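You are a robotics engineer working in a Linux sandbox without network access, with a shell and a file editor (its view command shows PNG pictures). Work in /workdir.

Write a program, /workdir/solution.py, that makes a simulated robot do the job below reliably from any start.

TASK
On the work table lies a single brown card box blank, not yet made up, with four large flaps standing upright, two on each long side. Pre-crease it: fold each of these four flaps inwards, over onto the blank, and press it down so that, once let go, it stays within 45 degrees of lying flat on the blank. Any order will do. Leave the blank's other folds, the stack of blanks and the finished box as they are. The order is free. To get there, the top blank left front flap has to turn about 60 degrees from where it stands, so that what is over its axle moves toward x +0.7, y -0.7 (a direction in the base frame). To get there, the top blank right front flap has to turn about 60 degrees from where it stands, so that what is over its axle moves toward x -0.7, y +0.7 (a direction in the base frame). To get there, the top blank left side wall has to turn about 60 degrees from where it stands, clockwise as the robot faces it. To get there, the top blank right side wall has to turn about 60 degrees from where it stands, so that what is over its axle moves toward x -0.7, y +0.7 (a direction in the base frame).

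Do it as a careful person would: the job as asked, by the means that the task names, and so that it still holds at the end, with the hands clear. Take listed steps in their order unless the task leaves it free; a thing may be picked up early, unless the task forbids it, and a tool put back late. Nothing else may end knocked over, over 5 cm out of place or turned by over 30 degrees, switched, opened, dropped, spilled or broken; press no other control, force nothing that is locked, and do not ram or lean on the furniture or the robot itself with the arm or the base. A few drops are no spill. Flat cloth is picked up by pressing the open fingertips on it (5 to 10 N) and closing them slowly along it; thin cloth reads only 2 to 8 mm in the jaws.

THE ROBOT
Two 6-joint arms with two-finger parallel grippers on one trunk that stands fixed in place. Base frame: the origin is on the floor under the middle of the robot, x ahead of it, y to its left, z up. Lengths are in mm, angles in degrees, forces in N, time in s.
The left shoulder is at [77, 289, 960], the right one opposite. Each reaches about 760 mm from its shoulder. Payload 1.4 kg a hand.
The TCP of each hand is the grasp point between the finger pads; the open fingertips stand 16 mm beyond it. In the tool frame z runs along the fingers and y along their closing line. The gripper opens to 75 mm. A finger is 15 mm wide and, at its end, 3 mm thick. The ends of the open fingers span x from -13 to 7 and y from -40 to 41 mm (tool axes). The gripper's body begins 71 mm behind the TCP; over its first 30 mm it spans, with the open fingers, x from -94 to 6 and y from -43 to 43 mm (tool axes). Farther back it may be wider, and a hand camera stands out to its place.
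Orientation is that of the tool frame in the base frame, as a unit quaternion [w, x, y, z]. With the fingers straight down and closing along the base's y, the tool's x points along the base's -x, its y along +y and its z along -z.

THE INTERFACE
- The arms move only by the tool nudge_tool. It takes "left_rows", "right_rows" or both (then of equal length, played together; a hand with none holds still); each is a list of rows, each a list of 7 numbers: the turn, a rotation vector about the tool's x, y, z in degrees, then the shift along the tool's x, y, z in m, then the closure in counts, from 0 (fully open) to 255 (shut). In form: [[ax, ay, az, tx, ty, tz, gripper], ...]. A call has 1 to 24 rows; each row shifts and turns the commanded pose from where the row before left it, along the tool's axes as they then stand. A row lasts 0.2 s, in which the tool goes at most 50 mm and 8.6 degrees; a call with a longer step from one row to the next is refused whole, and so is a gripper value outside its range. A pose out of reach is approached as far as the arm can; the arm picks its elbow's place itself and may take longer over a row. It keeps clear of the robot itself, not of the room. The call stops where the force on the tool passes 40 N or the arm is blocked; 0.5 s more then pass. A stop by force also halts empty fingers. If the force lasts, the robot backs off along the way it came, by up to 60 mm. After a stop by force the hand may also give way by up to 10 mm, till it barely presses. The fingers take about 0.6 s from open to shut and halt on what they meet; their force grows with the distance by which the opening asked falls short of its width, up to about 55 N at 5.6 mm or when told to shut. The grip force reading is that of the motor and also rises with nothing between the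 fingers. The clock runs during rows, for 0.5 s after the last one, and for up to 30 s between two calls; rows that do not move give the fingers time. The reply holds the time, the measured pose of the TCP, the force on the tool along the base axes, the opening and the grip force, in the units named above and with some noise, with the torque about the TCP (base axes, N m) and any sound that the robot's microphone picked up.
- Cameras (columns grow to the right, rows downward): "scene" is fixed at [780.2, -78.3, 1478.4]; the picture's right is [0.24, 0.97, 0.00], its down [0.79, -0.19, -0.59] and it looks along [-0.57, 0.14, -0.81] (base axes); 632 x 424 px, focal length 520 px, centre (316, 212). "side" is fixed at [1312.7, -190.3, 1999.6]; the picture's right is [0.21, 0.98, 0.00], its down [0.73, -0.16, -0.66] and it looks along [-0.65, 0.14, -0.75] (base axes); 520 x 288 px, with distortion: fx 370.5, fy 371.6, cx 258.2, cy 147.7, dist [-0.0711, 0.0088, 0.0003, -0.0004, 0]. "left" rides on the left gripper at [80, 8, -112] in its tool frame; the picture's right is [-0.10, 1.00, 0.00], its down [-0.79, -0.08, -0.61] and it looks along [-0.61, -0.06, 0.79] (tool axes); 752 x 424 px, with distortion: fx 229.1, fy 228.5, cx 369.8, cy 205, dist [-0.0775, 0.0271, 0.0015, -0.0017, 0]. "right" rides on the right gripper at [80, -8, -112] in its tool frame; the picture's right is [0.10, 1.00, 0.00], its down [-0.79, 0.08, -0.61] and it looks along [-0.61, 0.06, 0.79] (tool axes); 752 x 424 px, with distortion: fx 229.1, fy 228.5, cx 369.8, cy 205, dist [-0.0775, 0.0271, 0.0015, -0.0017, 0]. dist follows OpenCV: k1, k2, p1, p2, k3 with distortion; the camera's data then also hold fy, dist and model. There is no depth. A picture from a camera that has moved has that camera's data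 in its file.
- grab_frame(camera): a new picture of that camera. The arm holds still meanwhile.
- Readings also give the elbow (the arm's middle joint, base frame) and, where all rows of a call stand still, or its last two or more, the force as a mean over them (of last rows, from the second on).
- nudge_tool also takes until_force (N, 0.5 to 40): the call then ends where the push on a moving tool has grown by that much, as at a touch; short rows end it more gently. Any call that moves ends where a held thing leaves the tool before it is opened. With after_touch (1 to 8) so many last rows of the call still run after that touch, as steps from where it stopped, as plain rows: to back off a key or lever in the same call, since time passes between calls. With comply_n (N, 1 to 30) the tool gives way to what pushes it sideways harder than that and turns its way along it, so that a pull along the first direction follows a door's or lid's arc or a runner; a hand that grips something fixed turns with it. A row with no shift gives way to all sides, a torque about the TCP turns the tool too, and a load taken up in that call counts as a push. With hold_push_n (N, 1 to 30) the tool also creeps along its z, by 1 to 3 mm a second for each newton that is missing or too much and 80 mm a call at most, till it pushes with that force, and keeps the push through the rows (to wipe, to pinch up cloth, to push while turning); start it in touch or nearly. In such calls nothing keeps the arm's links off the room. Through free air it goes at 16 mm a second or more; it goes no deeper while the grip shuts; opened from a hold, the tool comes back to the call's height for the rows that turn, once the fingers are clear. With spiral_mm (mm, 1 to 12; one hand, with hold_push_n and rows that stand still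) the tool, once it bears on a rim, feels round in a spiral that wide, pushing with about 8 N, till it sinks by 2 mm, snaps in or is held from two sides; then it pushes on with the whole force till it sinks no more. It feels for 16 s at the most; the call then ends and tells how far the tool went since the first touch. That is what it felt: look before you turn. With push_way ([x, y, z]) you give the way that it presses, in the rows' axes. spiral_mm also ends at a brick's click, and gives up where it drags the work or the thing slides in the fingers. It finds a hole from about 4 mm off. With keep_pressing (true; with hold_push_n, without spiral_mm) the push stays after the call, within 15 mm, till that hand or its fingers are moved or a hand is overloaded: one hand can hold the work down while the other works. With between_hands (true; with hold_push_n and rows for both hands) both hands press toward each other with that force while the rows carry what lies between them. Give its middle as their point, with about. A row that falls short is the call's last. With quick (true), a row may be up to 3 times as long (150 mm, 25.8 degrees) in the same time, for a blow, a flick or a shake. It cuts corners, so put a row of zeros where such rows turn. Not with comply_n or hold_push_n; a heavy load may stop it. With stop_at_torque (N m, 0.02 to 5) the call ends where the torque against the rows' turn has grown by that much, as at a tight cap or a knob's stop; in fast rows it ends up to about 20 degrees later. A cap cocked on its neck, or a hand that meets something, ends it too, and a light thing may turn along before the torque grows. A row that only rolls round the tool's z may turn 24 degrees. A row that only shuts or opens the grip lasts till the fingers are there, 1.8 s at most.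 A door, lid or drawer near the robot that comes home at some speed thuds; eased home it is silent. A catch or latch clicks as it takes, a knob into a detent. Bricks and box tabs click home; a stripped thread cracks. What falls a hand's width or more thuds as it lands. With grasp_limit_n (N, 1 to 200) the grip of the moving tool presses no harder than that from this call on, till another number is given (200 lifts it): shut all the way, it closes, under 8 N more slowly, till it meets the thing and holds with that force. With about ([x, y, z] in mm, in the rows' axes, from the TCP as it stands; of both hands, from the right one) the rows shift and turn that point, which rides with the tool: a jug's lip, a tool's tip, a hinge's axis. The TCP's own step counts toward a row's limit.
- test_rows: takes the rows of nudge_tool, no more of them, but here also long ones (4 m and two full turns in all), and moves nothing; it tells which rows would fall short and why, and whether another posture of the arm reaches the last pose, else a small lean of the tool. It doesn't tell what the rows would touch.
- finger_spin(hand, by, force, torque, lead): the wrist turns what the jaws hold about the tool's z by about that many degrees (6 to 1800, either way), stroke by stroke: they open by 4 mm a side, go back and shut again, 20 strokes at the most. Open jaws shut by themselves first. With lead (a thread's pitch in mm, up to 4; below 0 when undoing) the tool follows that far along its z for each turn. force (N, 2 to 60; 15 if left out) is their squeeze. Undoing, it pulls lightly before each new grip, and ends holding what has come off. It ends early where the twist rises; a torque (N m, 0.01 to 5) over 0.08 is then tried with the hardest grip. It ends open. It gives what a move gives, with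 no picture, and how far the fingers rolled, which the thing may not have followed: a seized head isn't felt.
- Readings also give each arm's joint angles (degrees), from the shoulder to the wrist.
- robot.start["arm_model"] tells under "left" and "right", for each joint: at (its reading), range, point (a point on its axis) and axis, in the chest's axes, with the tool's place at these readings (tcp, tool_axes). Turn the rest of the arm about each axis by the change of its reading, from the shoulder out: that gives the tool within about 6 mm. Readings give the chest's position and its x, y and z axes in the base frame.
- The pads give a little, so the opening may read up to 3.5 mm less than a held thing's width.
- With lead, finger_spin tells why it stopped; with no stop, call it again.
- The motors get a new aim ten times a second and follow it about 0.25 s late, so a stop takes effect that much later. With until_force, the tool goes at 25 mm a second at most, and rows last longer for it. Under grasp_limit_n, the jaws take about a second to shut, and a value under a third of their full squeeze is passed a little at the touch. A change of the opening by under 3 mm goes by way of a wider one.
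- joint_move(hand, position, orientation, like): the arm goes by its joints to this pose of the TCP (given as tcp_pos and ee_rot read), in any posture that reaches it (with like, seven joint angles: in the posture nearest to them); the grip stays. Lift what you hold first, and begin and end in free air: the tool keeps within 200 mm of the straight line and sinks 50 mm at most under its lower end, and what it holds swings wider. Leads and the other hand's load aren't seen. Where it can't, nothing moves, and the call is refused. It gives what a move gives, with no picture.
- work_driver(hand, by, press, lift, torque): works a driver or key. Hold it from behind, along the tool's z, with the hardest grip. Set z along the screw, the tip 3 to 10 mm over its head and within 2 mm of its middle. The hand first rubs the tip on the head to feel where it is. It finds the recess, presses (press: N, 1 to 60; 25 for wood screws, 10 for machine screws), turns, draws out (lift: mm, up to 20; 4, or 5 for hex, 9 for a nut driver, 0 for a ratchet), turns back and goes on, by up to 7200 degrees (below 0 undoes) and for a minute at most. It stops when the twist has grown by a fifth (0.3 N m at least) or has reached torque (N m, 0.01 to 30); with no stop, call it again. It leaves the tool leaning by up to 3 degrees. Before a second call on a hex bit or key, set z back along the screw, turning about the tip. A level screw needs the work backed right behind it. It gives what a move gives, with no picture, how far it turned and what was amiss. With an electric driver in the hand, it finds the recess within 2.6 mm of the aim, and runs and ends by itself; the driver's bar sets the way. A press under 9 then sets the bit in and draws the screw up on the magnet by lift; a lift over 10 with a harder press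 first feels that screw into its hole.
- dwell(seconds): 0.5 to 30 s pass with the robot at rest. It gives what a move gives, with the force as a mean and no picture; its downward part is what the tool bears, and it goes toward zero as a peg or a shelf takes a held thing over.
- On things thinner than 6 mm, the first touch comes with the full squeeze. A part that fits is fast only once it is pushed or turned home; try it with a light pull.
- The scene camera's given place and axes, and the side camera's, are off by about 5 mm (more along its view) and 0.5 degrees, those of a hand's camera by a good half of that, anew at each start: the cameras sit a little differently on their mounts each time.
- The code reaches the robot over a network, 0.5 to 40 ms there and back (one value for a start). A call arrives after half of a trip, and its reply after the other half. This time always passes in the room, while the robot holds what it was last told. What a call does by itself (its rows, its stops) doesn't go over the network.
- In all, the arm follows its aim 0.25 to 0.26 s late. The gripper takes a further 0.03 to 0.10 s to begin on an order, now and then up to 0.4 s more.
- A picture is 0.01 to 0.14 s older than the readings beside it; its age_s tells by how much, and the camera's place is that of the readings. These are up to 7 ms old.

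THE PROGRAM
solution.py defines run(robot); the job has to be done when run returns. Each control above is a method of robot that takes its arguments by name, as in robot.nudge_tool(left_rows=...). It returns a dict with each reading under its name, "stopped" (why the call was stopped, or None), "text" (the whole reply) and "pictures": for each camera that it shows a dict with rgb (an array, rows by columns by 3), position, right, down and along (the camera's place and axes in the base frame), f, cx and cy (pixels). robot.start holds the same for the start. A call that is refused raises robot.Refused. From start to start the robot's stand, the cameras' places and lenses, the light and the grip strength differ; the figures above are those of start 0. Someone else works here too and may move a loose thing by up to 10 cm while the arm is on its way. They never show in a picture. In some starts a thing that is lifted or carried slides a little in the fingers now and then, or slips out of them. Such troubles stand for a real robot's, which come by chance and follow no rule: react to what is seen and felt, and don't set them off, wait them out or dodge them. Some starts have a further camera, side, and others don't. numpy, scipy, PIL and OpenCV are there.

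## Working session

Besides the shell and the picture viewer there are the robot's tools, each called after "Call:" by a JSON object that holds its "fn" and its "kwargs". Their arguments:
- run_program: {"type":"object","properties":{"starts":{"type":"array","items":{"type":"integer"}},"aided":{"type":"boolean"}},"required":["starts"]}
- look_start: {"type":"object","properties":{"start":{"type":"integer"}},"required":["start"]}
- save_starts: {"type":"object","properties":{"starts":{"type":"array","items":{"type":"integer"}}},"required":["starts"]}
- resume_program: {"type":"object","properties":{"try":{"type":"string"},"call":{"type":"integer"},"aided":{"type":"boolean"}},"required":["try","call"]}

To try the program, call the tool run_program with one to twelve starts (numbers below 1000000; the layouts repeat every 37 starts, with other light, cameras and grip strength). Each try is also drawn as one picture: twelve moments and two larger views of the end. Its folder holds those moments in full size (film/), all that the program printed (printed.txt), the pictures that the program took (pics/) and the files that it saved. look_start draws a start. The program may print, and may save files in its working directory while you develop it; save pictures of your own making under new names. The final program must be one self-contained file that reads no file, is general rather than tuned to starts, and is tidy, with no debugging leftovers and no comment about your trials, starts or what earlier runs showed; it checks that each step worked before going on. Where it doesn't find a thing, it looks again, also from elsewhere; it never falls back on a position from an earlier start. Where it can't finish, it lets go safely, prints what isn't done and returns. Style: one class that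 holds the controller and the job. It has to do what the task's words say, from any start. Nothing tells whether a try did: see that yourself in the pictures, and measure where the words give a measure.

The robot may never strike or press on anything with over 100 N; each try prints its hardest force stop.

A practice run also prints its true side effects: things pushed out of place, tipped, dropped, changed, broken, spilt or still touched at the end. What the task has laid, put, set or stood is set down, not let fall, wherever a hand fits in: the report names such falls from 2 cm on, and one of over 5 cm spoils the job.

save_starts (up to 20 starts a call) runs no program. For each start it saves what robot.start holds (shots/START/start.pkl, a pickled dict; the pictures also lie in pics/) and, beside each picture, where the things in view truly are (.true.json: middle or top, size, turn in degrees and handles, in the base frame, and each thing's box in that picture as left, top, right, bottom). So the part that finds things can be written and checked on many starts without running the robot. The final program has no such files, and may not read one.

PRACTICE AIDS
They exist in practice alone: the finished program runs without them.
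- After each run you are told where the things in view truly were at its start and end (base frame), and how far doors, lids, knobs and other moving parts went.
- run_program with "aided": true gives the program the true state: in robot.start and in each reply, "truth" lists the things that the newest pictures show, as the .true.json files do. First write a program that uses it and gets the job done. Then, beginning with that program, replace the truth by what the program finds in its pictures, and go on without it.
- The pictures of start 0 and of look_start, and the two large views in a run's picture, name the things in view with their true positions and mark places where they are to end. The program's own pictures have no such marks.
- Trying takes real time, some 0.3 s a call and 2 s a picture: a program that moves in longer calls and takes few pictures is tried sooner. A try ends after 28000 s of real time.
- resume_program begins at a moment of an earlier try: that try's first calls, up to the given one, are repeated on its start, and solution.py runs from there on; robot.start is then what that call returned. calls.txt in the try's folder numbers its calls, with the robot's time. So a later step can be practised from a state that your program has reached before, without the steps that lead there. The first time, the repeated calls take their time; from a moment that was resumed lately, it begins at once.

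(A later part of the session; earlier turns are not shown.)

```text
truly, parts that move: top blank left front flap turns from 90 (shut) to 0 (open) degrees: 99.8 at the start, 99.8 to 176 on the way, 169.4 at the end; top blank right front flap turns from 90 (shut) to 0 (open) degrees: 99.8 at the start, 99.8 to 176 on the way, 169.4 at the end; top blank left side wall turns from 90 (shut) to 0 (open) degrees: 99.9 at the start, 99.9 to 176 on the way, 169.3 at the end; top blank right side wall turns from 90 (shut) to 0 (open) degrees: 99.9 at the start, 99.9 to 176 on the way, 169.4 at the end; top blank front wall turns from 90 (shut) to 0 (open) degrees: 0 at the start, 0 to 0.1 on the way, 0 at the end; top blank left back flap turns from 90 (shut) to 0 (open) degrees: 35.9 at the start, 35.9 to 36.1 on the way, 36.1 at the end; top blank back wall turns from 90 (shut) to 0 (open) degrees: -0 at the start, -0 to -0 on the way, -0 at the end; top blank left lid flap turns from 90 (shut) to 0 (open) degrees: 37.8 at the start, 37.8 to 37.9 on the way, 37.9 at the end
Done: the left front flap stays 10 degrees off flat.
Done: the right front flap stays 12 degrees off flat.
Done: the left side wall stays 10 degrees off flat.
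Done: the right side wall stays 12 degrees off flat.

start 151: the program ran to its end; ended at 78 s after 41 calls; force stops 0; side effects: none; picture: runs/018_start151/film.png
truly, at the start (base frame, mm): top blank left front flap middle [392.0, 35.0, 801.0], turned to 99.8 degrees (shut 90.0, open 0.0); top blank right front flap middle [502.0, -75.0, 801.0], turned to 99.8 degrees (shut 90.0, open 0.0); top blank left side wall middle [460.0, 105.0, 800.0], turned to 99.9 degrees (shut 90.0, open 0.0); top blank right side wall middle [572.0, -6.0, 800.0], turned to 99.9 degrees (shut 90.0, open 0.0); top blank front wall middle [447.0, -20.0, 760.0], turned to 0.0 degrees (shut 90.0, open 0.0); top blank middle [516.0, 49.0, 760.0], turned -45.0 degrees; top blank left back flap middle [516.0, 189.0, 770.0], turned to 35.9 degrees (shut 90.0, open 0.0); top blank back wall middle [586.0, 119.0, 760.0], turned to -0.0 degrees (shut 90.0, open 0.0); top blank right back flap middle [656.0, 49.0, 769.0], turned to 28.9 degrees (shut 90.0, open 0.0); top blank left lid flap middle [585.0, 261.0, 770.0], turned to 37.8 degrees (shut 90.0, open 0.0); kraft box lid lip middle [774.0, 1.0, 824.0], turned to 79.0 degrees (shut 90.0, open 0.0)
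truly, at the end (base frame, mm): top blank left front flap middle [414.0, 16.0, 768.0], turned to 169.5 degrees (shut 90.0, open 0.0); top blank right front flap middle [475.0, -47.0, 768.0], turned to 169.5 degrees (shut 90.0, open 0.0); top blank left side wall middle [484.0, 86.0, 768.0], turned to 169.3 degrees (shut 90.0, open 0.0); top blank right side wall middle [547.0, 19.0, 768.0], turned to 169.4 degrees (shut 90.0, open 0.0); top blank front wall middle [445.0, -16.0, 760.0], turned to 0.0 degrees (shut 90.0, open 0.0); top blank middle [515.0, 52.0, 760.0], turned -46.0 degrees; top blank left back flap middle [519.0, 192.0, 770.0], turned to 36.1 degrees (shut 90.0, open 0.0); top blank back wall middle [587.0, 120.0, 760.0], turned to -0.0 degrees (shut 90.0, open 0.0); top blank right back flap middle [656.0, 49.0, 769.0], turned to 28.8 degrees (shut 90.0, open 0.0); kraft box lid lip middle [774.0, 1.0, 824.0], turned to 79.0 degrees (shut 90.0, open 0.0); top blank left lid flap middle [588.0, 263.0, 770.0], turned to 37.9 degrees (shut 90.0, open 0.0)
truly, parts that move: top blank left front flap turns from 90 (shut) to 0 (open) degrees: 99.8 at the start, 99.8 to 176 on the way, 169.5 at the end; top blank right front flap turns from 90 (shut) to 0 (open) degrees: 99.8 at the start, 99.8 to 176 on the way, 169.5 at the end; top blank left side wall turns from 90 (shut) to 0 (open) degrees: 99.9 at the start, 99.9 to 176 on the way, 169.3 at the end; top blank right side wall turns from 90 (shut) to 0 (open) degrees: 99.9 at the start, 99.9 to 176 on the way, 169.4 at the end; top blank front wall turns from 90 (shut) to 0 (open) degrees: 0 at the start, 0 to 0.1 on the way, 0 at the end; top blank left back flap turns from 90 (shut) to 0 (open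) degrees: 35.9 at the start, 35.9 to 36.1 on the way, 36.1 at the end; top blank back wall turns from 90 (shut) to 0 (open) degrees: -0 at the start, -0 to -0 on the way, -0 at the end; top blank right back flap turns from 90 (shut) to 0 (open) degrees: 28.9 at the start, 28.8 to 28.9 on the way, 28.8 at the end
Done: the left front flap stays 9 degrees off flat.
Done: the right front flap stays 12 degrees off flat.
Done: the left side wall stays 10 degrees off flat.
Done: the right side wall stays 12 degrees off flat.

start 155: the program ran to its end; ended at 77 s after 41 calls; force stops 0; side effects: none; picture: runs/018_start155/film.png
truly, at the start (base frame, mm): top blank left front flap middle [321.0, 106.0, 801.0], turned to 99.8 degrees (shut 90.0, open 0.0); top blank right front flap middle [431.0, -4.0, 801.0], turned to 99.8 degrees (shut 90.0, open 0.0); top blank left side wall middle [390.0, 176.0, 800.0], turned to 99.9 degrees (shut 90.0, open 0.0); top blank right side wall middle [501.0, 64.0, 800.0], turned to 99.9 degrees (shut 90.0, open 0.0); top blank front wall middle [376.0, 51.0, 760.0], turned to 0.0 degrees (shut 90.0, open 0.0); top blank left back flap middle [446.0, 260.0, 770.0], turned to 35.9 degrees (shut 90.0, open 0.0); top blank middle [446.0, 120.0, 760.0], turned -45.0 degrees; top blank back wall middle [515.0, 190.0, 760.0], turned to -0.0 degrees (shut 90.0, open 0.0); top blank left lid flap middle [514.0, 332.0, 770.0], turned to 37.8 degrees (shut 90.0, open 0.0); top blank lid middle [586.0, 260.0, 760.0], turned to -0.0 degrees (shut 90.0, open 0.0); top blank right back flap middle [586.0, 120.0, 769.0], turned to 28.9 degrees (shut 90.0, open 0.0); top blank left lip tab middle [569.0, 386.0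, 770.0], turned to 36.2 degrees (shut 90.0, open 0.0); top blank right lid flap middle [658.0, 188.0, 768.0], turned to 27.9 degrees (shut 90.0, open 0.0); top blank lid lip middle [640.0, 314.0, 760.0], turned to 0.0 degrees (shut 90.0, open 0.0); kraft box lid lip middle [703.0, 72.0, 824.0], turned to 79.0 degrees (shut 90.0, open 0.0); kraft box front wall middle [709.0, 71.0, 801.0], turned to 90.3 degrees (shut 90.0, open 0.0)
truly, at the end (base frame, mm): top blank left front flap middle [344.0, 85.0, 768.0], turned to 169.4 degrees (shut 90.0, open 0.0); top blank right front flap middle [403.0, 20.0, 768.0], turned to 169.4 degrees (shut 90.0, open 0.0); top blank left side wall middle [416.0, 153.0, 768.0], turned to 169.5 degrees (shut 90.0, open 0.0); top blank right side wall middle [477.0, 84.0, 768.0], turned to 169.5 degrees (shut 90.0, open 0.0); top blank front wall middle [374.0, 53.0, 760.0], turned to 0.0 degrees (shut 90.0, open 0.0); top blank left back flap middle [454.0, 258.0, 770.0], turned to 36.1 degrees (shut 90.0, open 0.0); top blank middle [446.0, 118.0, 760.0], turned -48.0 degrees; top blank back wall middle [520.0, 184.0, 760.0], turned to -0.0 degrees (shut 90.0, open 0.0); top blank left lid flap middle [526.0, 327.0, 770.0], turned to 37.9 degrees (shut 90.0, open 0.0); top blank right back flap middle [586.0, 111.0, 769.0], turned to 28.8 degrees (shut 90.0, open 0.0); top blank lid middle [594.0, 251.0, 760.0], turned to -0.0 degrees (shut 90.0, open 0.0); top blank left lip tab middle [584.0, 377.0, 770.0], turned to 36.1 degrees (shut 90.0, open 0.0); top blank right lid flap middle [663.0, 175.0, 768.0], turned to 27.8 degrees (shut 90.0, open 0.0); top blank lid lip middle [650.0, 302.0, 760.0], turned to 0.0 degrees (shut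 90.0, open 0.0); kraft box lid lip middle [703.0, 72.0, 824.0], turned to 79.0 degrees (shut 90.0, open 0.0); kraft box front wall middle [709.0, 71.0, 801.0], turned to 90.3 degrees (shut 90.0, open 0.0)
truly, parts that move: top blank left front flap turns from 90 (shut) to 0 (open) degrees: 99.8 at the start, 99.8 to 176 on the way, 169.4 at the end; top blank right front flap turns from 90 (shut) to 0 (open) degrees: 99.8 at the start, 99.8 to 176 on the way, 169.4 at the end; top blank left side wall turns from 90 (shut) to 0 (open) degrees: 99.9 at the start, 99.9 to 176 on the way, 169.5 at the end; top blank right side wall turns from 90 (shut) to 0 (open) degrees: 99.9 at the start, 99.9 to 176 on the way, 169.5 at the end; top blank front wall turns from 90 (shut) to 0 (open) degrees: 0 at the start, 0 to 0.1 on the way, 0 at the end; top blank left back flap turns from 90 (shut) to 0 (open) degrees: 35.9 at the start, 35.9 to 36.1 on the way, 36.1 at the end; top blank back wall turns from 90 (shut) to 0 (open) degrees: -0 at the start, -0 to -0 on the way, -0 at the end; top blank left lid flap turns from 90 (shut) to 0 (open) degrees: 37.8 at the start, 37.8 to 37.9 on the way, 37.9 at the end
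Done: the left front flap stays 10 degrees off flat.
Done: the right front flap stays 12 degrees off flat.
Done: the left side wall stays 12 degrees off flat.
Done: the right side wall stays 12 degrees off flat.

start 162: the program ran to its end; ended at 82 s after 44 calls; force stops 0; side effects: none; picture: runs/018_start162/film.png
truly, at the start (base frame, mm): top blank left front flap middle [356.0, 70.0, 801.0], turned to 99.8 degrees (shut 90.0, open 0.0); top blank right front flap middle [466.0, -40.0, 801.0], turned to 99.8 degrees (shut 90.0, open 0.0); top blank left side wall middle [425.0, 141.0, 800.0], turned to 99.9 degrees (shut 90.0, open 0.0); top blank right side wall middle [537.0, 29.0, 800.0], turned to 99.9 degrees (shut 90.0, open 0.0); top blank left back flap middle [481.0, 224.0, 770.0], turned to 35.9 degrees (shut 90.0, open 0.0); top blank front wall middle [412.0, 16.0, 760.0], turned to 0.0 degrees (shut 90.0, open 0.0); top blank left lid flap middle [549.0, 297.0, 770.0], turned to 37.8 degrees (shut 90.0, open 0.0); top blank middle [481.0, 85.0, 760.0], turned -45.0 degrees; top blank back wall middle [551.0, 155.0, 760.0], turned to -0.0 degrees (shut 90.0, open 0.0); top blank left lip tab middle [604.0, 350.0, 770.0], turned to 36.2 degrees (shut 90.0, open 0.0); top blank lid middle [621.0, 225.0, 760.0], turned to -0.0 degrees (shut 90.0, open 0.0); top blank right back flap middle [621.0, 84.0, 769.0], turned to 28.9 degrees (shut 90.0, open 0.0); top blank lid lip middle [675.0, 279.0, 760.0], turned to 0.0 degrees (shut 90.0, open 0.0); top blank right lid flap middle [694.0, 152.0, 768.0], turned to 27.9 degrees (shut 90.0, open 0.0); top blank right lip tab middle [747.0, 208.0, 769.0], turned to 30.9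 degrees (shut 90.0, open 0.0); kraft box right lip tab middle [742.0, -52.0, 821.0], turned to 90.0 degrees (shut 90.0, open 0.0)
truly, at the end (base frame, mm): top blank left front flap middle [379.0, 46.0, 768.0], turned to 169.4 degrees (shut 90.0, open 0.0); top blank right front flap middle [441.0, -17.0, 768.0], turned to 169.4 degrees (shut 90.0, open 0.0); top blank left side wall middle [448.0, 116.0, 768.0], turned to 169.4 degrees (shut 90.0, open 0.0); top blank right side wall middle [512.0, 50.0, 768.0], turned to 169.5 degrees (shut 90.0, open 0.0); top blank left back flap middle [482.0, 223.0, 770.0], turned to 36.1 degrees (shut 90.0, open 0.0); top blank front wall middle [410.0, 15.0, 760.0], turned to 0.0 degrees (shut 90.0, open 0.0); top blank left lid flap middle [551.0, 295.0, 770.0], turned to 37.9 degrees (shut 90.0, open 0.0); top blank middle [480.0, 83.0, 760.0], turned -46.0 degrees; top blank back wall middle [551.0, 152.0, 760.0], turned to -0.0 degrees (shut 90.0, open 0.0); top blank left lip tab middle [606.0, 348.0, 770.0], turned to 36.1 degrees (shut 90.0, open 0.0); top blank lid middle [622.0, 222.0, 760.0], turned to -0.0 degrees (shut 90.0, open 0.0); top blank right back flap middle [620.0, 81.0, 769.0], turned to 28.8 degrees (shut 90.0, open 0.0); top blank lid lip middle [676.0, 275.0, 760.0], turned to 0.0 degrees (shut 90.0, open 0.0); top blank right lid flap middle [694.0, 149.0, 768.0], turned to 27.9 degrees (shut 90.0, open 0.0); top blank right lip tab middle [747.0, 204.0, 769.0], turned to 30.9 degrees (shut 90.0, open 0.0)
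truly, parts that move: top blank left front flap turns from 90 (shut) to 0 (open) degrees: 99.8 at the start, 99.8 to 176 on the way, 169.4 at the end; top blank right front flap turns from 90 (shut) to 0 (open) degrees: 99.8 at the start, 99.8 to 176 on the way, 169.4 at the end; top blank left side wall turns from 90 (shut) to 0 (open) degrees: 99.9 at the start, 99.9 to 176 on the way, 169.4 at the end; top blank right side wall turns from 90 (shut) to 0 (open) degrees: 99.9 at the start, 99.9 to 176 on the way, 169.5 at the end; top blank left back flap turns from 90 (shut) to 0 (open) degrees: 35.9 at the start, 35.9 to 36.1 on the way, 36.1 at the end; top blank front wall turns from 90 (shut) to 0 (open) degrees: 0 at the start, 0 to 0.1 on the way, 0 at the end; top blank left lid flap turns from 90 (shut) to 0 (open) degrees: 37.8 at the start, 37.8 to 37.9 on the way, 37.9 at the end; top blank back wall turns from 90 (shut) to 0 (open) degrees: -0 at the start, -0 to -0 on the way, -0 at the end
Done: the left front flap stays 10 degrees off flat.
Done: the right front flap stays 12 degrees off flat.
Done: the left side wall stays 9 degrees off flat.
Done: the right side wall stays 10 degrees off flat.

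start 191: the program ran to its end; ended at 81 s after 42 calls; force stops 0; side effects: none; picture: runs/018_start191/film.png
truly, at the start (base frame, mm): top blank left front flap middle [392.0, 35.0, 801.0], turned to 99.8 degrees (shut 90.0, open 0.0); top blank right front flap middle [502.0, -75.0, 801.0], turned to 99.8 degrees (shut 90.0, open 0.0); top blank left side wall middle [460.0, 106.0, 800.0], turned to 99.9 degrees (shut 90.0, open 0.0); top blank right side wall middle [572.0, -6.0, 800.0], turned to 99.9 degrees (shut 90.0, open 0.0); top blank left back flap middle [516.0, 189.0, 770.0], turned to 35.9 degrees (shut 90.0, open 0.0); top blank middle [516.0, 50.0, 760.0], turned -45.0 degrees; top blank front wall middle [447.0, -20.0, 760.0], turned to 0.0 degrees (shut 90.0, open 0.0); top blank left lid flap middle [585.0, 262.0, 770.0], turned to 37.8 degrees (shut 90.0, open 0.0); top blank back wall middle [586.0, 119.0, 760.0], turned to -0.0 degrees (shut 90.0, open 0.0); top blank lid middle [656.0, 190.0, 760.0], turned to -0.0 degrees (shut 90.0, open 0.0); top blank left lip tab middle [640.0, 315.0, 770.0], turned to 36.2 degrees (shut 90.0, open 0.0); top blank right back flap middle [656.0, 49.0, 769.0], turned to 28.9 degrees (shut 90.0, open 0.0); top blank lid lip middle [710.0, 244.0, 760.0], turned to 0.0 degrees (shut 90.0, open 0.0); top blank right lid flap middle [729.0, 117.0, 768.0], turned to 27.9 degrees (shut 90.0, open 0.0)
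truly, at the end (base frame, mm): top blank left front flap middle [420.0, 15.0, 768.0], turned to 169.4 degrees (shut 90.0, open 0.0); top blank right front flap middle [480.0, -48.0, 768.0], turned to 169.4 degrees (shut 90.0, open 0.0); top blank left side wall middle [489.0, 85.0, 768.0], turned to 169.0 degrees (shut 90.0, open 0.0); top blank right side wall middle [553.0, 18.0, 768.0], turned to 169.4 degrees (shut 90.0, open 0.0); top blank left back flap middle [525.0, 190.0, 770.0], turned to 36.1 degrees (shut 90.0, open 0.0); top blank middle [521.0, 51.0, 760.0], turned -46.0 degrees; top blank front wall middle [450.0, -16.0, 760.0], turned to 0.0 degrees (shut 90.0, open 0.0); top blank back wall middle [593.0, 119.0, 760.0], turned to -0.0 degrees (shut 90.0, open 0.0); top blank left lid flap middle [595.0, 261.0, 770.0], turned to 37.9 degrees (shut 90.0, open 0.0); top blank lid middle [665.0, 188.0, 760.0], turned to -0.0 degrees (shut 90.0, open 0.0); top blank left lip tab middle [651.0, 313.0, 770.0], turned to 36.1 degrees (shut 90.0, open 0.0); top blank right back flap middle [661.0, 47.0, 769.0], turned to 28.8 degrees (shut 90.0, open 0.0); top blank lid lip middle [720.0, 240.0, 760.0], turned to 0.0 degrees (shut 90.0, open 0.0); top blank right lid flap middle [736.0, 113.0, 768.0], turned to 27.8 degrees (shut 90.0, open 0.0)
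truly, parts that move: top blank left front flap turns from 90 (shut) to 0 (open) degrees: 99.8 at the start, 99.8 to 176 on the way, 169.4 at the end; top blank right front flap turns from 90 (shut) to 0 (open) degrees: 99.8 at the start, 99.8 to 176 on the way, 169.4 at the end; top blank left side wall turns from 90 (shut) to 0 (open) degrees: 99.9 at the start, 99.9 to 176 on the way, 169 at the end; top blank right side wall turns from 90 (shut) to 0 (open) degrees: 99.9 at the start, 99.9 to 176 on the way, 169.4 at the end; top blank left back flap turns from 90 (shut) to 0 (open) degrees: 35.9 at the start, 35.9 to 36.1 on the way, 36.1 at the end; top blank front wall turns from 90 (shut) to 0 (open) degrees: 0 at the start, 0 to 0.1 on the way, 0 at the end; top blank left lid flap turns from 90 (shut) to 0 (open) degrees: 37.8 at the start, 37.8 to 37.9 on the way, 37.9 at the end; top blank back wall turns from 90 (shut) to 0 (open) degrees: -0 at the start, -0 to -0 on the way, -0 at the end
Done: the left front flap stays 10 degrees off flat.
Done: the right front flap stays 12 degrees off flat.
Done: the left side wall stays 12 degrees off flat.
Done: the right side wall stays 12 degrees off flat.

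start 200: the program ran to its end; ended at 81 s after 44 calls; force stops 0; side effects: none; picture: runs/018_start200/film.png
truly, at the start (base frame, mm): top blank left front flap middle [321.0, 106.0, 801.0], turned to 99.8 degrees (shut 90.0, open 0.0); top blank right front flap middle [431.0, -4.0, 801.0], turned to 99.8 degrees (shut 90.0, open 0.0); top blank left side wall middle [390.0, 176.0, 800.0], turned to 99.9 degrees (shut 90.0, open 0.0); top blank right side wall middle [501.0, 64.0, 800.0], turned to 99.9 degrees (shut 90.0, open 0.0); top blank front wall middle [376.0, 51.0, 760.0], turned to 0.0 degrees (shut 90.0, open 0.0); top blank middle [445.0, 120.0, 760.0], turned -45.0 degrees; top blank left back flap middle [446.0, 260.0, 770.0], turned to 35.9 degrees (shut 90.0, open 0.0); top blank back wall middle [515.0, 190.0, 760.0], turned to -0.0 degrees (shut 90.0, open 0.0); top blank left lid flap middle [514.0, 332.0, 770.0], turned to 37.8 degrees (shut 90.0, open 0.0); top blank right back flap middle [586.0, 120.0, 769.0], turned to 28.9 degrees (shut 90.0, open 0.0); top blank lid middle [586.0, 261.0, 760.0], turned to -0.0 degrees (shut 90.0, open 0.0); top blank left lip tab middle [569.0, 386.0, 770.0], turned to 36.2 degrees (shut 90.0, open 0.0); kraft box lid lip middle [703.0, 72.0, 824.0], turned to 79.0 degrees (shut 90.0, open 0.0); kraft box front wall middle [709.0, 71.0, 801.0], turned to 90.3 degrees (shut 90.0, open 0.0); top blank lid lip middle [639.0, 314.0, 760.0], turned to 0.0 degrees (shut 90.0, open 0.0); top blank right lid flap middle [658.0, 188.0, 768.0], turned to 27.9 degrees (shut 90.0, open 0.0)
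truly, at the end (base frame, mm): top blank left front flap middle [345.0, 79.0, 768.0], turned to 169.4 degrees (shut 90.0, open 0.0); top blank right front flap middle [405.0, 16.0, 768.0], turned to 169.4 degrees (shut 90.0, open 0.0); top blank left side wall middle [414.0, 149.0, 768.0], turned to 169.4 degrees (shut 90.0, open 0.0); top blank right side wall middle [478.0, 82.0, 768.0], turned to 169.6 degrees (shut 90.0, open 0.0); top blank front wall middle [375.0, 47.0, 760.0], turned to 0.0 degrees (shut 90.0, open 0.0); top blank middle [446.0, 115.0, 760.0], turned -46.0 degrees; top blank left back flap middle [450.0, 254.0, 770.0], turned to 36.1 degrees (shut 90.0, open 0.0); top blank back wall middle [517.0, 183.0, 760.0], turned to -0.0 degrees (shut 90.0, open 0.0); top blank left lid flap middle [519.0, 326.0, 770.0], turned to 37.9 degrees (shut 90.0, open 0.0); top blank right back flap middle [586.0, 111.0, 769.0], turned to 28.8 degrees (shut 90.0, open 0.0); top blank lid middle [590.0, 252.0, 760.0], turned to -0.0 degrees (shut 90.0, open 0.0); top blank left lip tab middle [576.0, 378.0, 770.0], turned to 36.1 degrees (shut 90.0, open 0.0); kraft box lid lip middle [703.0, 72.0, 824.0], turned to 79.0 degrees (shut 90.0, open 0.0); kraft box front wall middle [709.0, 71.0, 801.0], turned to 90.3 degrees (shut 90.0, open 0.0); top blank lid lip middle [645.0, 305.0, 760.0], turned to 0.0 degrees (shut 90.0, open 0.0); top blank right lid flap middle [661.0, 178.0, 768.0], turned to 27.8 degrees (shut 90.0, open 0.0)
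truly, parts that move: top blank left front flap turns from 90 (shut) to 0 (open) degrees: 99.8 at the start, 99.8 to 176 on the way, 169.4 at the end; top blank right front flap turns from 90 (shut) to 0 (open) degrees: 99.8 at the start, 99.8 to 176 on the way, 169.4 at the end; top blank left side wall turns from 90 (shut) to 0 (open) degrees: 99.9 at the start, 99.9 to 176 on the way, 169.4 at the end; top blank right side wall turns from 90 (shut) to 0 (open) degrees: 99.9 at the start, 99.9 to 176 on the way, 169.6 at the end; top blank front wall turns from 90 (shut) to 0 (open) degrees: 0 at the start, 0 to 0.1 on the way, 0 at the end; top blank left back flap turns from 90 (shut) to 0 (open) degrees: 35.9 at the start, 35.9 to 36.1 on the way, 36.1 at the end; top blank back wall turns from 90 (shut) to 0 (open) degrees: -0 at the start, -0 to -0 on the way, -0 at the end; top blank left lid flap turns from 90 (shut) to 0 (open) degrees: 37.8 at the start, 37.8 to 37.9 on the way, 37.9 at the end
Done: the left front flap stays 9 degrees off flat.
Done: the right front flap stays 10 degrees off flat.
Done: the left side wall stays 10 degrees off flat.
Done: the right side wall stays 10 degrees off flat.

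start 211: the program ran to its end; ended at 80 s after 43 calls; force stops 0; side effects: none; picture: runs/018_start211/film.png
truly, at the start (base frame, mm): top blank left front flap middle [356.0, 70.0, 801.0], turned to 99.8 degrees (shut 90.0, open 0.0); top blank right front flap middle [466.0, -39.0, 801.0], turned to 99.8 degrees (shut 90.0, open 0.0); top blank left side wall middle [425.0, 141.0, 800.0], turned to 99.9 degrees (shut 90.0, open 0.0); top blank right side wall middle [537.0, 29.0, 800.0], turned to 99.9 degrees (shut 90.0, open 0.0); top blank front wall middle [412.0, 16.0, 760.0], turned to 0.0 degrees (shut 90.0, open 0.0); top blank left back flap middle [481.0, 224.0, 770.0], turned to 35.9 degrees (shut 90.0, open 0.0); top blank middle [481.0, 85.0, 760.0], turned -45.0 degrees; top blank back wall middle [551.0, 155.0, 760.0], turned to -0.0 degrees (shut 90.0, open 0.0); top blank left lid flap middle [549.0, 297.0, 770.0], turned to 37.8 degrees (shut 90.0, open 0.0); top blank right back flap middle [621.0, 85.0, 769.0], turned to 28.9 degrees (shut 90.0, open 0.0); top blank lid middle [621.0, 225.0, 760.0], turned to -0.0 degrees (shut 90.0, open 0.0); top blank left lip tab middle [604.0, 350.0, 770.0], turned to 36.2 degrees (shut 90.0, open 0.0); top blank right lid flap middle [694.0, 153.0, 768.0], turned to 27.9 degrees (shut 90.0, open 0.0); top blank lid lip middle [675.0, 279.0, 760.0], turned to 0.0 degrees (shut 90.0, open 0.0)
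truly, at the end (base frame, mm): top blank left front flap middle [381.0, 47.0, 768.0], turned to 169.4 degrees (shut 90.0, open 0.0); top blank right front flap middle [442.0, -16.0, 768.0], turned to 169.4 degrees (shut 90.0, open 0.0); top blank left side wall middle [451.0, 117.0, 768.0], turned to 169.4 degrees (shut 90.0, open 0.0); top blank right side wall middle [515.0, 50.0, 768.0], turned to 169.2 degrees (shut 90.0, open 0.0); top blank front wall middle [412.0, 15.0, 760.0], turned to 0.0 degrees (shut 90.0, open 0.0); top blank left back flap middle [486.0, 223.0, 770.0], turned to 36.1 degrees (shut 90.0, open 0.0); top blank middle [483.0, 83.0, 760.0], turned -46.0 degrees; top blank back wall middle [554.0, 152.0, 760.0], turned to -0.0 degrees (shut 90.0, open 0.0); top blank left lid flap middle [555.0, 294.0, 770.0], turned to 37.9 degrees (shut 90.0, open 0.0); top blank right back flap middle [623.0, 80.0, 769.0], turned to 28.8 degrees (shut 90.0, open 0.0); top blank lid middle [625.0, 221.0, 760.0], turned to -0.0 degrees (shut 90.0, open 0.0); top blank left lip tab middle [611.0, 346.0, 770.0], turned to 36.1 degrees (shut 90.0, open 0.0); top blank right lid flap middle [697.0, 147.0, 768.0], turned to 27.8 degrees (shut 90.0, open 0.0)
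truly, parts that move: top blank left front flap turns from 90 (shut) to 0 (open) degrees: 99.8 at the start, 99.8 to 176 on the way, 169.4 at the end; top blank right front flap turns from 90 (shut) to 0 (open) degrees: 99.8 at the start, 99.8 to 176 on the way, 169.4 at the end; top blank left side wall turns from 90 (shut) to 0 (open) degrees: 99.9 at the start, 99.9 to 176 on the way, 169.4 at the end; top blank right side wall turns from 90 (shut) to 0 (open) degrees: 99.9 at the start, 99.9 to 176 on the way, 169.2 at the end; top blank front wall turns from 90 (shut) to 0 (open) degrees: 0 at the start, 0 to 0.1 on the way, 0 at the end; top blank left back flap turns from 90 (shut) to 0 (open) degrees: 35.9 at the start, 35.9 to 36.1 on the way, 36.1 at the end; top blank back wall turns from 90 (shut) to 0 (open) degrees: -0 at the start, -0 to -0 on the way, -0 at the end; top blank left lid flap turns from 90 (shut) to 0 (open) degrees: 37.8 at the start, 37.8 to 37.9 on the way, 37.9 at the end
Done: the left front flap stays 10 degrees off flat.
Done: the right front flap stays 12 degrees off flat.
Done: the left side wall stays 10 degrees off flat.
Done: the right side wall stays 12 degrees off flat.

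start 231: the program ran to its end; ended at 80 s after 42 calls; force stops 0; side effects: none; picture: runs/018_start231/film.png
truly, at the start (base frame, mm): top blank left front flap middle [392.0, 35.0, 801.0], turned to 99.8 degrees (shut 90.0, open 0.0); top blank right front flap middle [502.0, -75.0, 801.0], turned to 99.8 degrees (shut 90.0, open 0.0); top blank left side wall middle [460.0, 105.0, 800.0], turned to 99.9 degrees (shut 90.0, open 0.0); top blank right side wall middle [572.0, -6.0, 800.0], turned to 99.9 degrees (shut 90.0, open 0.0); top blank front wall middle [447.0, -20.0, 760.0], turned to 0.0 degrees (shut 90.0, open 0.0); top blank left back flap middle [516.0, 189.0, 770.0], turned to 35.9 degrees (shut 90.0, open 0.0); top blank middle [516.0, 49.0, 760.0], turned -45.0 degrees; top blank back wall middle [586.0, 119.0, 760.0], turned to -0.0 degrees (shut 90.0, open 0.0); top blank left lid flap middle [585.0, 261.0, 770.0], turned to 37.8 degrees (shut 90.0, open 0.0); top blank lid middle [656.0, 190.0, 760.0], turned to -0.0 degrees (shut 90.0, open 0.0); top blank right back flap middle [656.0, 49.0, 769.0], turned to 28.9 degrees (shut 90.0, open 0.0); top blank left lip tab middle [640.0, 315.0, 770.0], turned to 36.2 degrees (shut 90.0, open 0.0)
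truly, at the end (base frame, mm): top blank left front flap middle [414.0, 11.0, 768.0], turned to 169.4 degrees (shut 90.0, open 0.0); top blank right front flap middle [473.0, -54.0, 768.0], turned to 169.4 degrees (shut 90.0, open 0.0); top blank left side wall middle [485.0, 79.0, 768.0], turned to 169.3 degrees (shut 90.0, open 0.0); top blank right side wall middle [547.0, 10.0, 768.0], turned to 169.3 degrees (shut 90.0, open 0.0); top blank front wall middle [443.0, -21.0, 760.0], turned to 0.0 degrees (shut 90.0, open 0.0); top blank left back flap middle [523.0, 184.0, 770.0], turned to 36.1 degrees (shut 90.0, open 0.0); top blank middle [516.0, 45.0, 760.0], turned -48.0 degrees; top blank back wall middle [589.0, 111.0, 760.0], turned to -0.0 degrees (shut 90.0, open 0.0); top blank left lid flap middle [594.0, 253.0, 770.0], turned to 37.9 degrees (shut 90.0, open 0.0); top blank right back flap middle [656.0, 37.0, 769.0], turned to 28.8 degrees (shut 90.0, open 0.0); top blank lid middle [663.0, 178.0, 760.0], turned to -0.0 degrees (shut 90.0, open 0.0); top blank left lip tab middle [652.0, 304.0, 770.0], turned to 36.1 degrees (shut 90.0, open 0.0)
truly, parts that move: top blank left front flap turns from 90 (shut) to 0 (open) degrees: 99.8 at the start, 99.8 to 176 on the way, 169.4 at the end; top blank right front flap turns from 90 (shut) to 0 (open) degrees: 99.8 at the start, 99.8 to 176 on the way, 169.4 at the end; top blank left side wall turns from 90 (shut) to 0 (open) degrees: 99.9 at the start, 99.9 to 176 on the way, 169.3 at the end; top blank right side wall turns from 90 (shut) to 0 (open) degrees: 99.9 at the start, 99.9 to 176 on the way, 169.3 at the end; top blank front wall turns from 90 (shut) to 0 (open) degrees: 0 at the start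, 0 to 0.1 on the way, 0 at the end; top blank left back flap turns from 90 (shut) to 0 (open) degrees: 35.9 at the start, 35.9 to 36.1 on the way, 36.1 at the end; top blank back wall turns from 90 (shut) to 0 (open) degrees: -0 at the start, -0 to -0 on the way, -0 at the end; top blank left lid flap turns from 90 (shut) to 0 (open) degrees: 37.8 at the start, 37.8 to 37.9 on the way, 37.9 at the end
Done: the left front flap stays 12 degrees off flat.
Done: the right front flap stays 12 degrees off flat.
Done: the left side wall stays 12 degrees off flat.
Done: the right side wall stays 12 degrees off flat.

start 243: the program ran to its end; ended at 77 s after 40 calls; force stops 0; side effects: none; picture: runs/018_start243/film.png
truly, at the start (base frame, mm): top blank left front flap middle [321.0, 106.0, 801.0], turned to 99.8 degrees (shut 90.0, open 0.0); top blank right front flap middle [431.0, -4.0, 801.0], turned to 99.8 degrees (shut 90.0, open 0.0); top blank left side wall middle [390.0, 176.0, 800.0], turned to 99.9 degrees (shut 90.0, open 0.0); top blank right side wall middle [501.0, 64.0, 800.0], turned to 99.9 degrees (shut 90.0, open 0.0); top blank front wall middle [376.0, 51.0, 760.0], turned to 0.0 degrees (shut 90.0, open 0.0); top blank left back flap middle [446.0, 260.0, 770.0], turned to 35.9 degrees (shut 90.0, open 0.0); top blank middle [445.0, 120.0, 760.0], turned -45.0 degrees; top blank left lid flap middle [514.0, 332.0, 770.0], turned to 37.8 degrees (shut 90.0, open 0.0); top blank back wall middle [515.0, 190.0, 760.0], turned to -0.0 degrees (shut 90.0, open 0.0); top blank lid middle [586.0, 261.0, 760.0], turned to -0.0 degrees (shut 90.0, open 0.0); top blank left lip tab middle [569.0, 386.0, 770.0], turned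 to 36.2 degrees (shut 90.0, open 0.0); top blank right back flap middle [586.0, 120.0, 769.0], turned to 28.9 degrees (shut 90.0, open 0.0); top blank lid lip middle [639.0, 314.0, 760.0], turned to 0.0 degrees (shut 90.0, open 0.0); top blank right lid flap middle [658.0, 188.0, 768.0], turned to 27.9 degrees (shut 90.0, open 0.0)
truly, at the end (base frame, mm): top blank left front flap middle [347.0, 78.0, 768.0], turned to 169.4 degrees (shut 90.0, open 0.0); top blank right front flap middle [408.0, 14.0, 768.0], turned to 169.4 degrees (shut 90.0, open 0.0); top blank left side wall middle [417.0, 147.0, 768.0], turned to 169.3 degrees (shut 90.0, open 0.0); top blank right side wall middle [481.0, 80.0, 768.0], turned to 169.4 degrees (shut 90.0, open 0.0); top blank front wall middle [378.0, 46.0, 760.0], turned to 0.0 degrees (shut 90.0, open 0.0); top blank left back flap middle [453.0, 253.0, 770.0], turned to 36.1 degrees (shut 90.0, open 0.0); top blank middle [449.0, 113.0, 760.0], turned -47.0 degrees; top blank left lid flap middle [524.0, 323.0, 770.0], turned to 37.9 degrees (shut 90.0, open 0.0); top blank back wall middle [521.0, 181.0, 760.0], turned to -0.0 degrees (shut 90.0, open 0.0); top blank lid middle [593.0, 249.0, 760.0], turned to -0.0 degrees (shut 90.0, open 0.0); top blank left lip tab middle [580.0, 375.0, 770.0], turned to 36.1 degrees (shut 90.0, open 0.0); top blank right back flap middle [589.0, 109.0, 769.0], turned to 28.8 degrees (shut 90.0, open 0.0); top blank lid lip middle [649.0, 302.0, 760.0], turned to 0.0 degrees (shut 90.0, open 0.0); top blank right lid flap middle [664.0, 175.0, 768.0], turned to 27.8 degrees (shut 90.0, open 0.0)
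truly, parts that move: top blank left front flap turns from 90 (shut) to 0 (open) degrees: 99.8 at the start, 99.8 to 176 on the way, 169.4 at the end; top blank right front flap turns from 90 (shut) to 0 (open) degrees: 99.8 at the start, 99.8 to 176 on the way, 169.4 at the end; top blank left side wall turns from 90 (shut) to 0 (open) degrees: 99.9 at the start, 99.9 to 176 on the way, 169.3 at the end; top blank right side wall turns from 90 (shut) to 0 (open) degrees: 99.9 at the start, 99.9 to 176 on the way, 169.4 at the end; top blank front wall turns from 90 (shut) to 0 (open) degrees: 0 at the start, 0 to 0.1 on the way, 0 at the end; top blank left back flap turns from 90 (shut) to 0 (open) degrees: 35.9 at the start, 35.9 to 36.1 on the way, 36.1 at the end; top blank left lid flap turns from 90 (shut) to 0 (open) degrees: 37.8 at the start, 37.8 to 37.9 on the way, 37.9 at the end; top blank back wall turns from 90 (shut) to 0 (open) degrees: -0 at the start, -0 to -0 on the way, -0 at the end
Done: the left front flap stays 10 degrees off flat.
Done: the right front flap stays 12 degrees off flat.
Done: the left side wall stays 10 degrees off flat.
Done: the right side wall stays 12 degrees off flat.

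start 255: the program ran to its end; ended at 78 s after 41 calls; force stops 0; side effects: none; picture: runs/018_start255/film.png
truly, at the start (base frame, mm): top blank left front flap middle [356.0, 70.0, 801.0], turned to 99.8 degrees (shut 90.0, open 0.0); top blank right front flap middle [466.0, -40.0, 801.0], turned to 99.8 degrees (shut 90.0, open 0.0); top blank left side wall middle [425.0, 141.0, 800.0], turned to 99.9 degrees (shut 90.0, open 0.0); top blank right side wall middle [537.0, 29.0, 800.0], turned to 99.9 degrees (shut 90.0, open 0.0); top blank front wall middle [412.0, 16.0, 760.0], turned to 0.0 degrees (shut 90.0, open 0.0); top blank left back flap middle [481.0, 224.0, 770.0], turned to 35.9 degrees (shut 90.0, open 0.0); top blank middle [481.0, 85.0, 760.0], turned -45.0 degrees; top blank left lid flap middle [549.0, 297.0, 770.0], turned to 37.8 degrees (shut 90.0, open 0.0); top blank back wall middle [551.0, 155.0, 760.0], turned to -0.0 degrees (shut 90.0, open 0.0); top blank right back flap middle [621.0, 84.0, 769.0], turned to 28.9 degrees (shut 90.0, open 0.0); top blank lid middle [621.0, 225.0, 760.0], turned to -0.0 degrees (shut 90.0, open 0.0); top blank left lip tab middle [604.0, 350.0, 770.0], turned to 36.2 degrees (shut 90.0, open 0.0); top blank lid lip middle [675.0, 279.0, 760.0], turned to 0.0 degrees (shut 90.0, open 0.0); kraft box lid lip middle [738.0, 36.0, 824.0], turned to 79.0 degrees (shut 90.0, open 0.0); kraft box front wall middle [744.0, 36.0, 801.0], turned to 90.3 degrees (shut 90.0, open 0.0); top blank right lid flap middle [694.0, 152.0, 768.0], turned to 27.9 degrees (shut 90.0, open 0.0)
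truly, at the end (base frame, mm): top blank left front flap middle [372.0, 50.0, 768.0], turned to 169.4 degrees (shut 90.0, open 0.0); top blank right front flap middle [431.0, -15.0, 768.0], turned to 169.4 degrees (shut 90.0, open 0.0); top blank left side wall middle [442.0, 118.0, 768.0], turned to 169.4 degrees (shut 90.0, open 0.0); top blank right side wall middle [505.0, 50.0, 768.0], turned to 169.3 degrees (shut 90.0, open 0.0); top blank front wall middle [401.0, 18.0, 760.0], turned to 0.0 degrees (shut 90.0, open 0.0); top blank left back flap middle [480.0, 223.0, 770.0], turned to 36.1 degrees (shut 90.0, open 0.0); top blank middle [474.0, 84.0, 760.0], turned -47.0 degrees; top blank left lid flap middle [551.0, 293.0, 770.0], turned to 37.9 degrees (shut 90.0, open 0.0); top blank back wall middle [546.0, 150.0, 760.0], turned to -0.0 degrees (shut 90.0, open 0.0); top blank right back flap middle [614.0, 77.0, 769.0], turned to 28.8 degrees (shut 90.0, open 0.0); top blank lid middle [620.0, 218.0, 760.0], turned to -0.0 degrees (shut 90.0, open 0.0); top blank left lip tab middle [609.0, 344.0, 770.0], turned to 36.1 degrees (shut 90.0, open 0.0); kraft box lid lip middle [738.0, 36.0, 824.0], turned to 79.0 degrees (shut 90.0, open 0.0); top blank lid lip middle [676.0, 269.0, 760.0], turned to 0.0 degrees (shut 90.0, open 0.0); kraft box front wall middle [744.0, 36.0, 801.0], turned to 90.3 degrees (shut 90.0, open 0.0); kraft box right lid flap middle [787.0, -63.0, 827.0], turned to 77.0 degrees (shut 90.0, open 0.0)
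truly, parts that move: top blank left front flap turns from 90 (shut) to 0 (open) degrees: 99.8 at the start, 99.8 to 176 on the way, 169.4 at the end; top blank right front flap turns from 90 (shut) to 0 (open) degrees: 99.8 at the start, 99.8 to 176 on the way, 169.4 at the end; top blank left side wall turns from 90 (shut) to 0 (open) degrees: 99.9 at the start, 99.9 to 176 on the way, 169.4 at the end; top blank right side wall turns from 90 (shut) to 0 (open) degrees: 99.9 at the start, 99.9 to 176 on the way, 169.3 at the end; top blank front wall turns from 90 (shut) to 0 (open) degrees: 0 at the start, 0 to 0.1 on the way, 0 at the end; top blank left back flap turns from 90 (shut) to 0 (open) degrees: 35.9 at the start, 35.9 to 36.1 on the way, 36.1 at the end; top blank left lid flap turns from 90 (shut) to 0 (open) degrees: 37.8 at the start, 37.8 to 37.9 on the way, 37.9 at the end; top blank back wall turns from 90 (shut) to 0 (open) degrees: -0 at the start, -0 to -0 on the way, -0 at the end
Done: the left front flap stays 10 degrees off flat.
Done: the right front flap stays 12 degrees off flat.
Done: the left side wall stays 12 degrees off flat.
Done: the right side wall stays 12 degrees off flat.
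```

View /workdir/runs/018_start155/film.png

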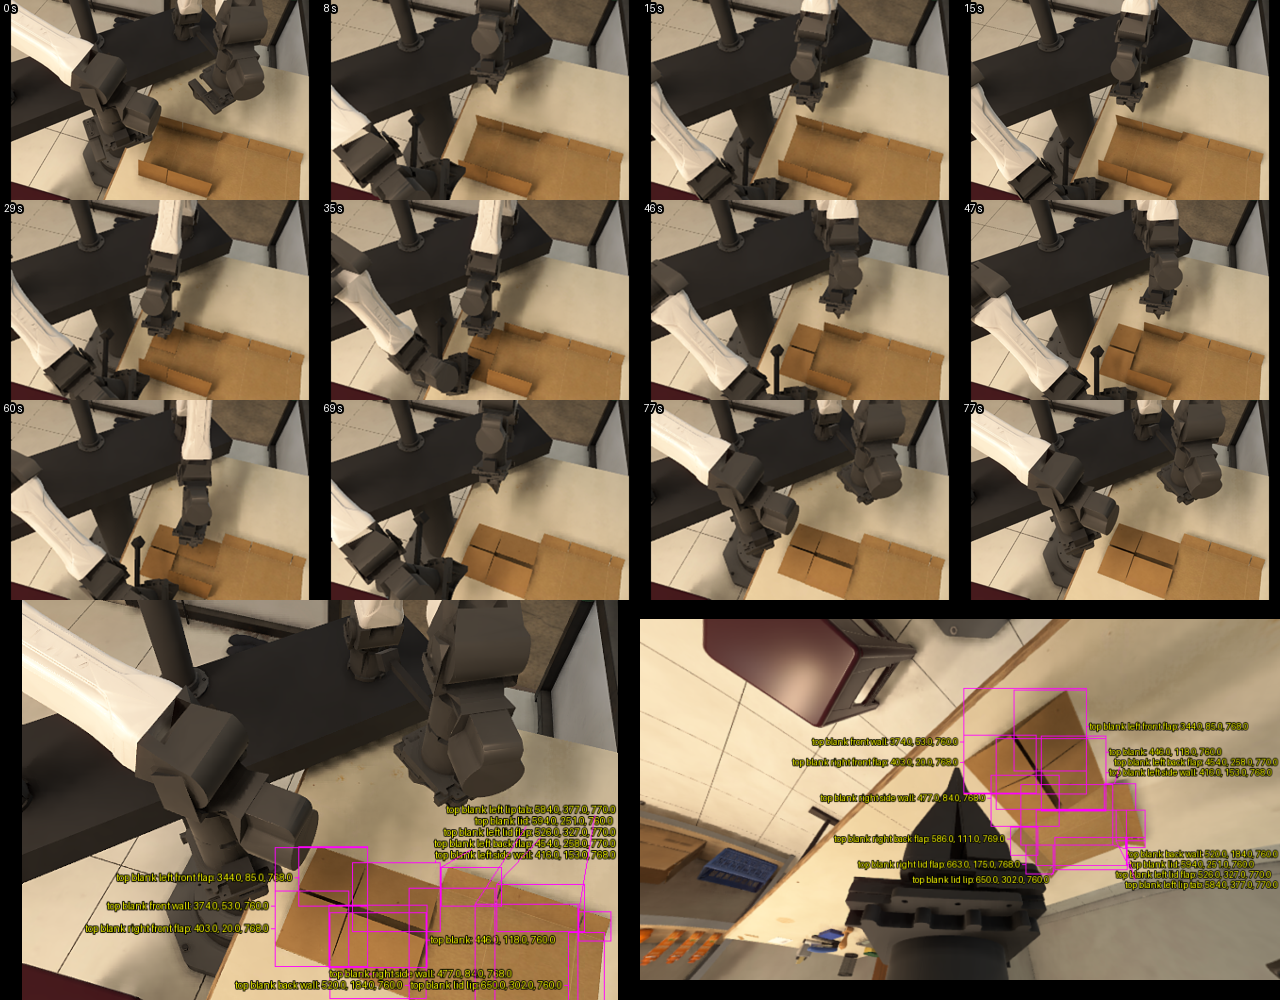

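```bash
cd /workdir; cat runs/018_start*/printed.txt | grep -v '^Done' | grep -v '^$' | head; cmp solution.py dev/V.py && echo "clean build"; tail -4 solution.py
```

```text
clean build


def run(robot):
    Creaser(robot).run()
```

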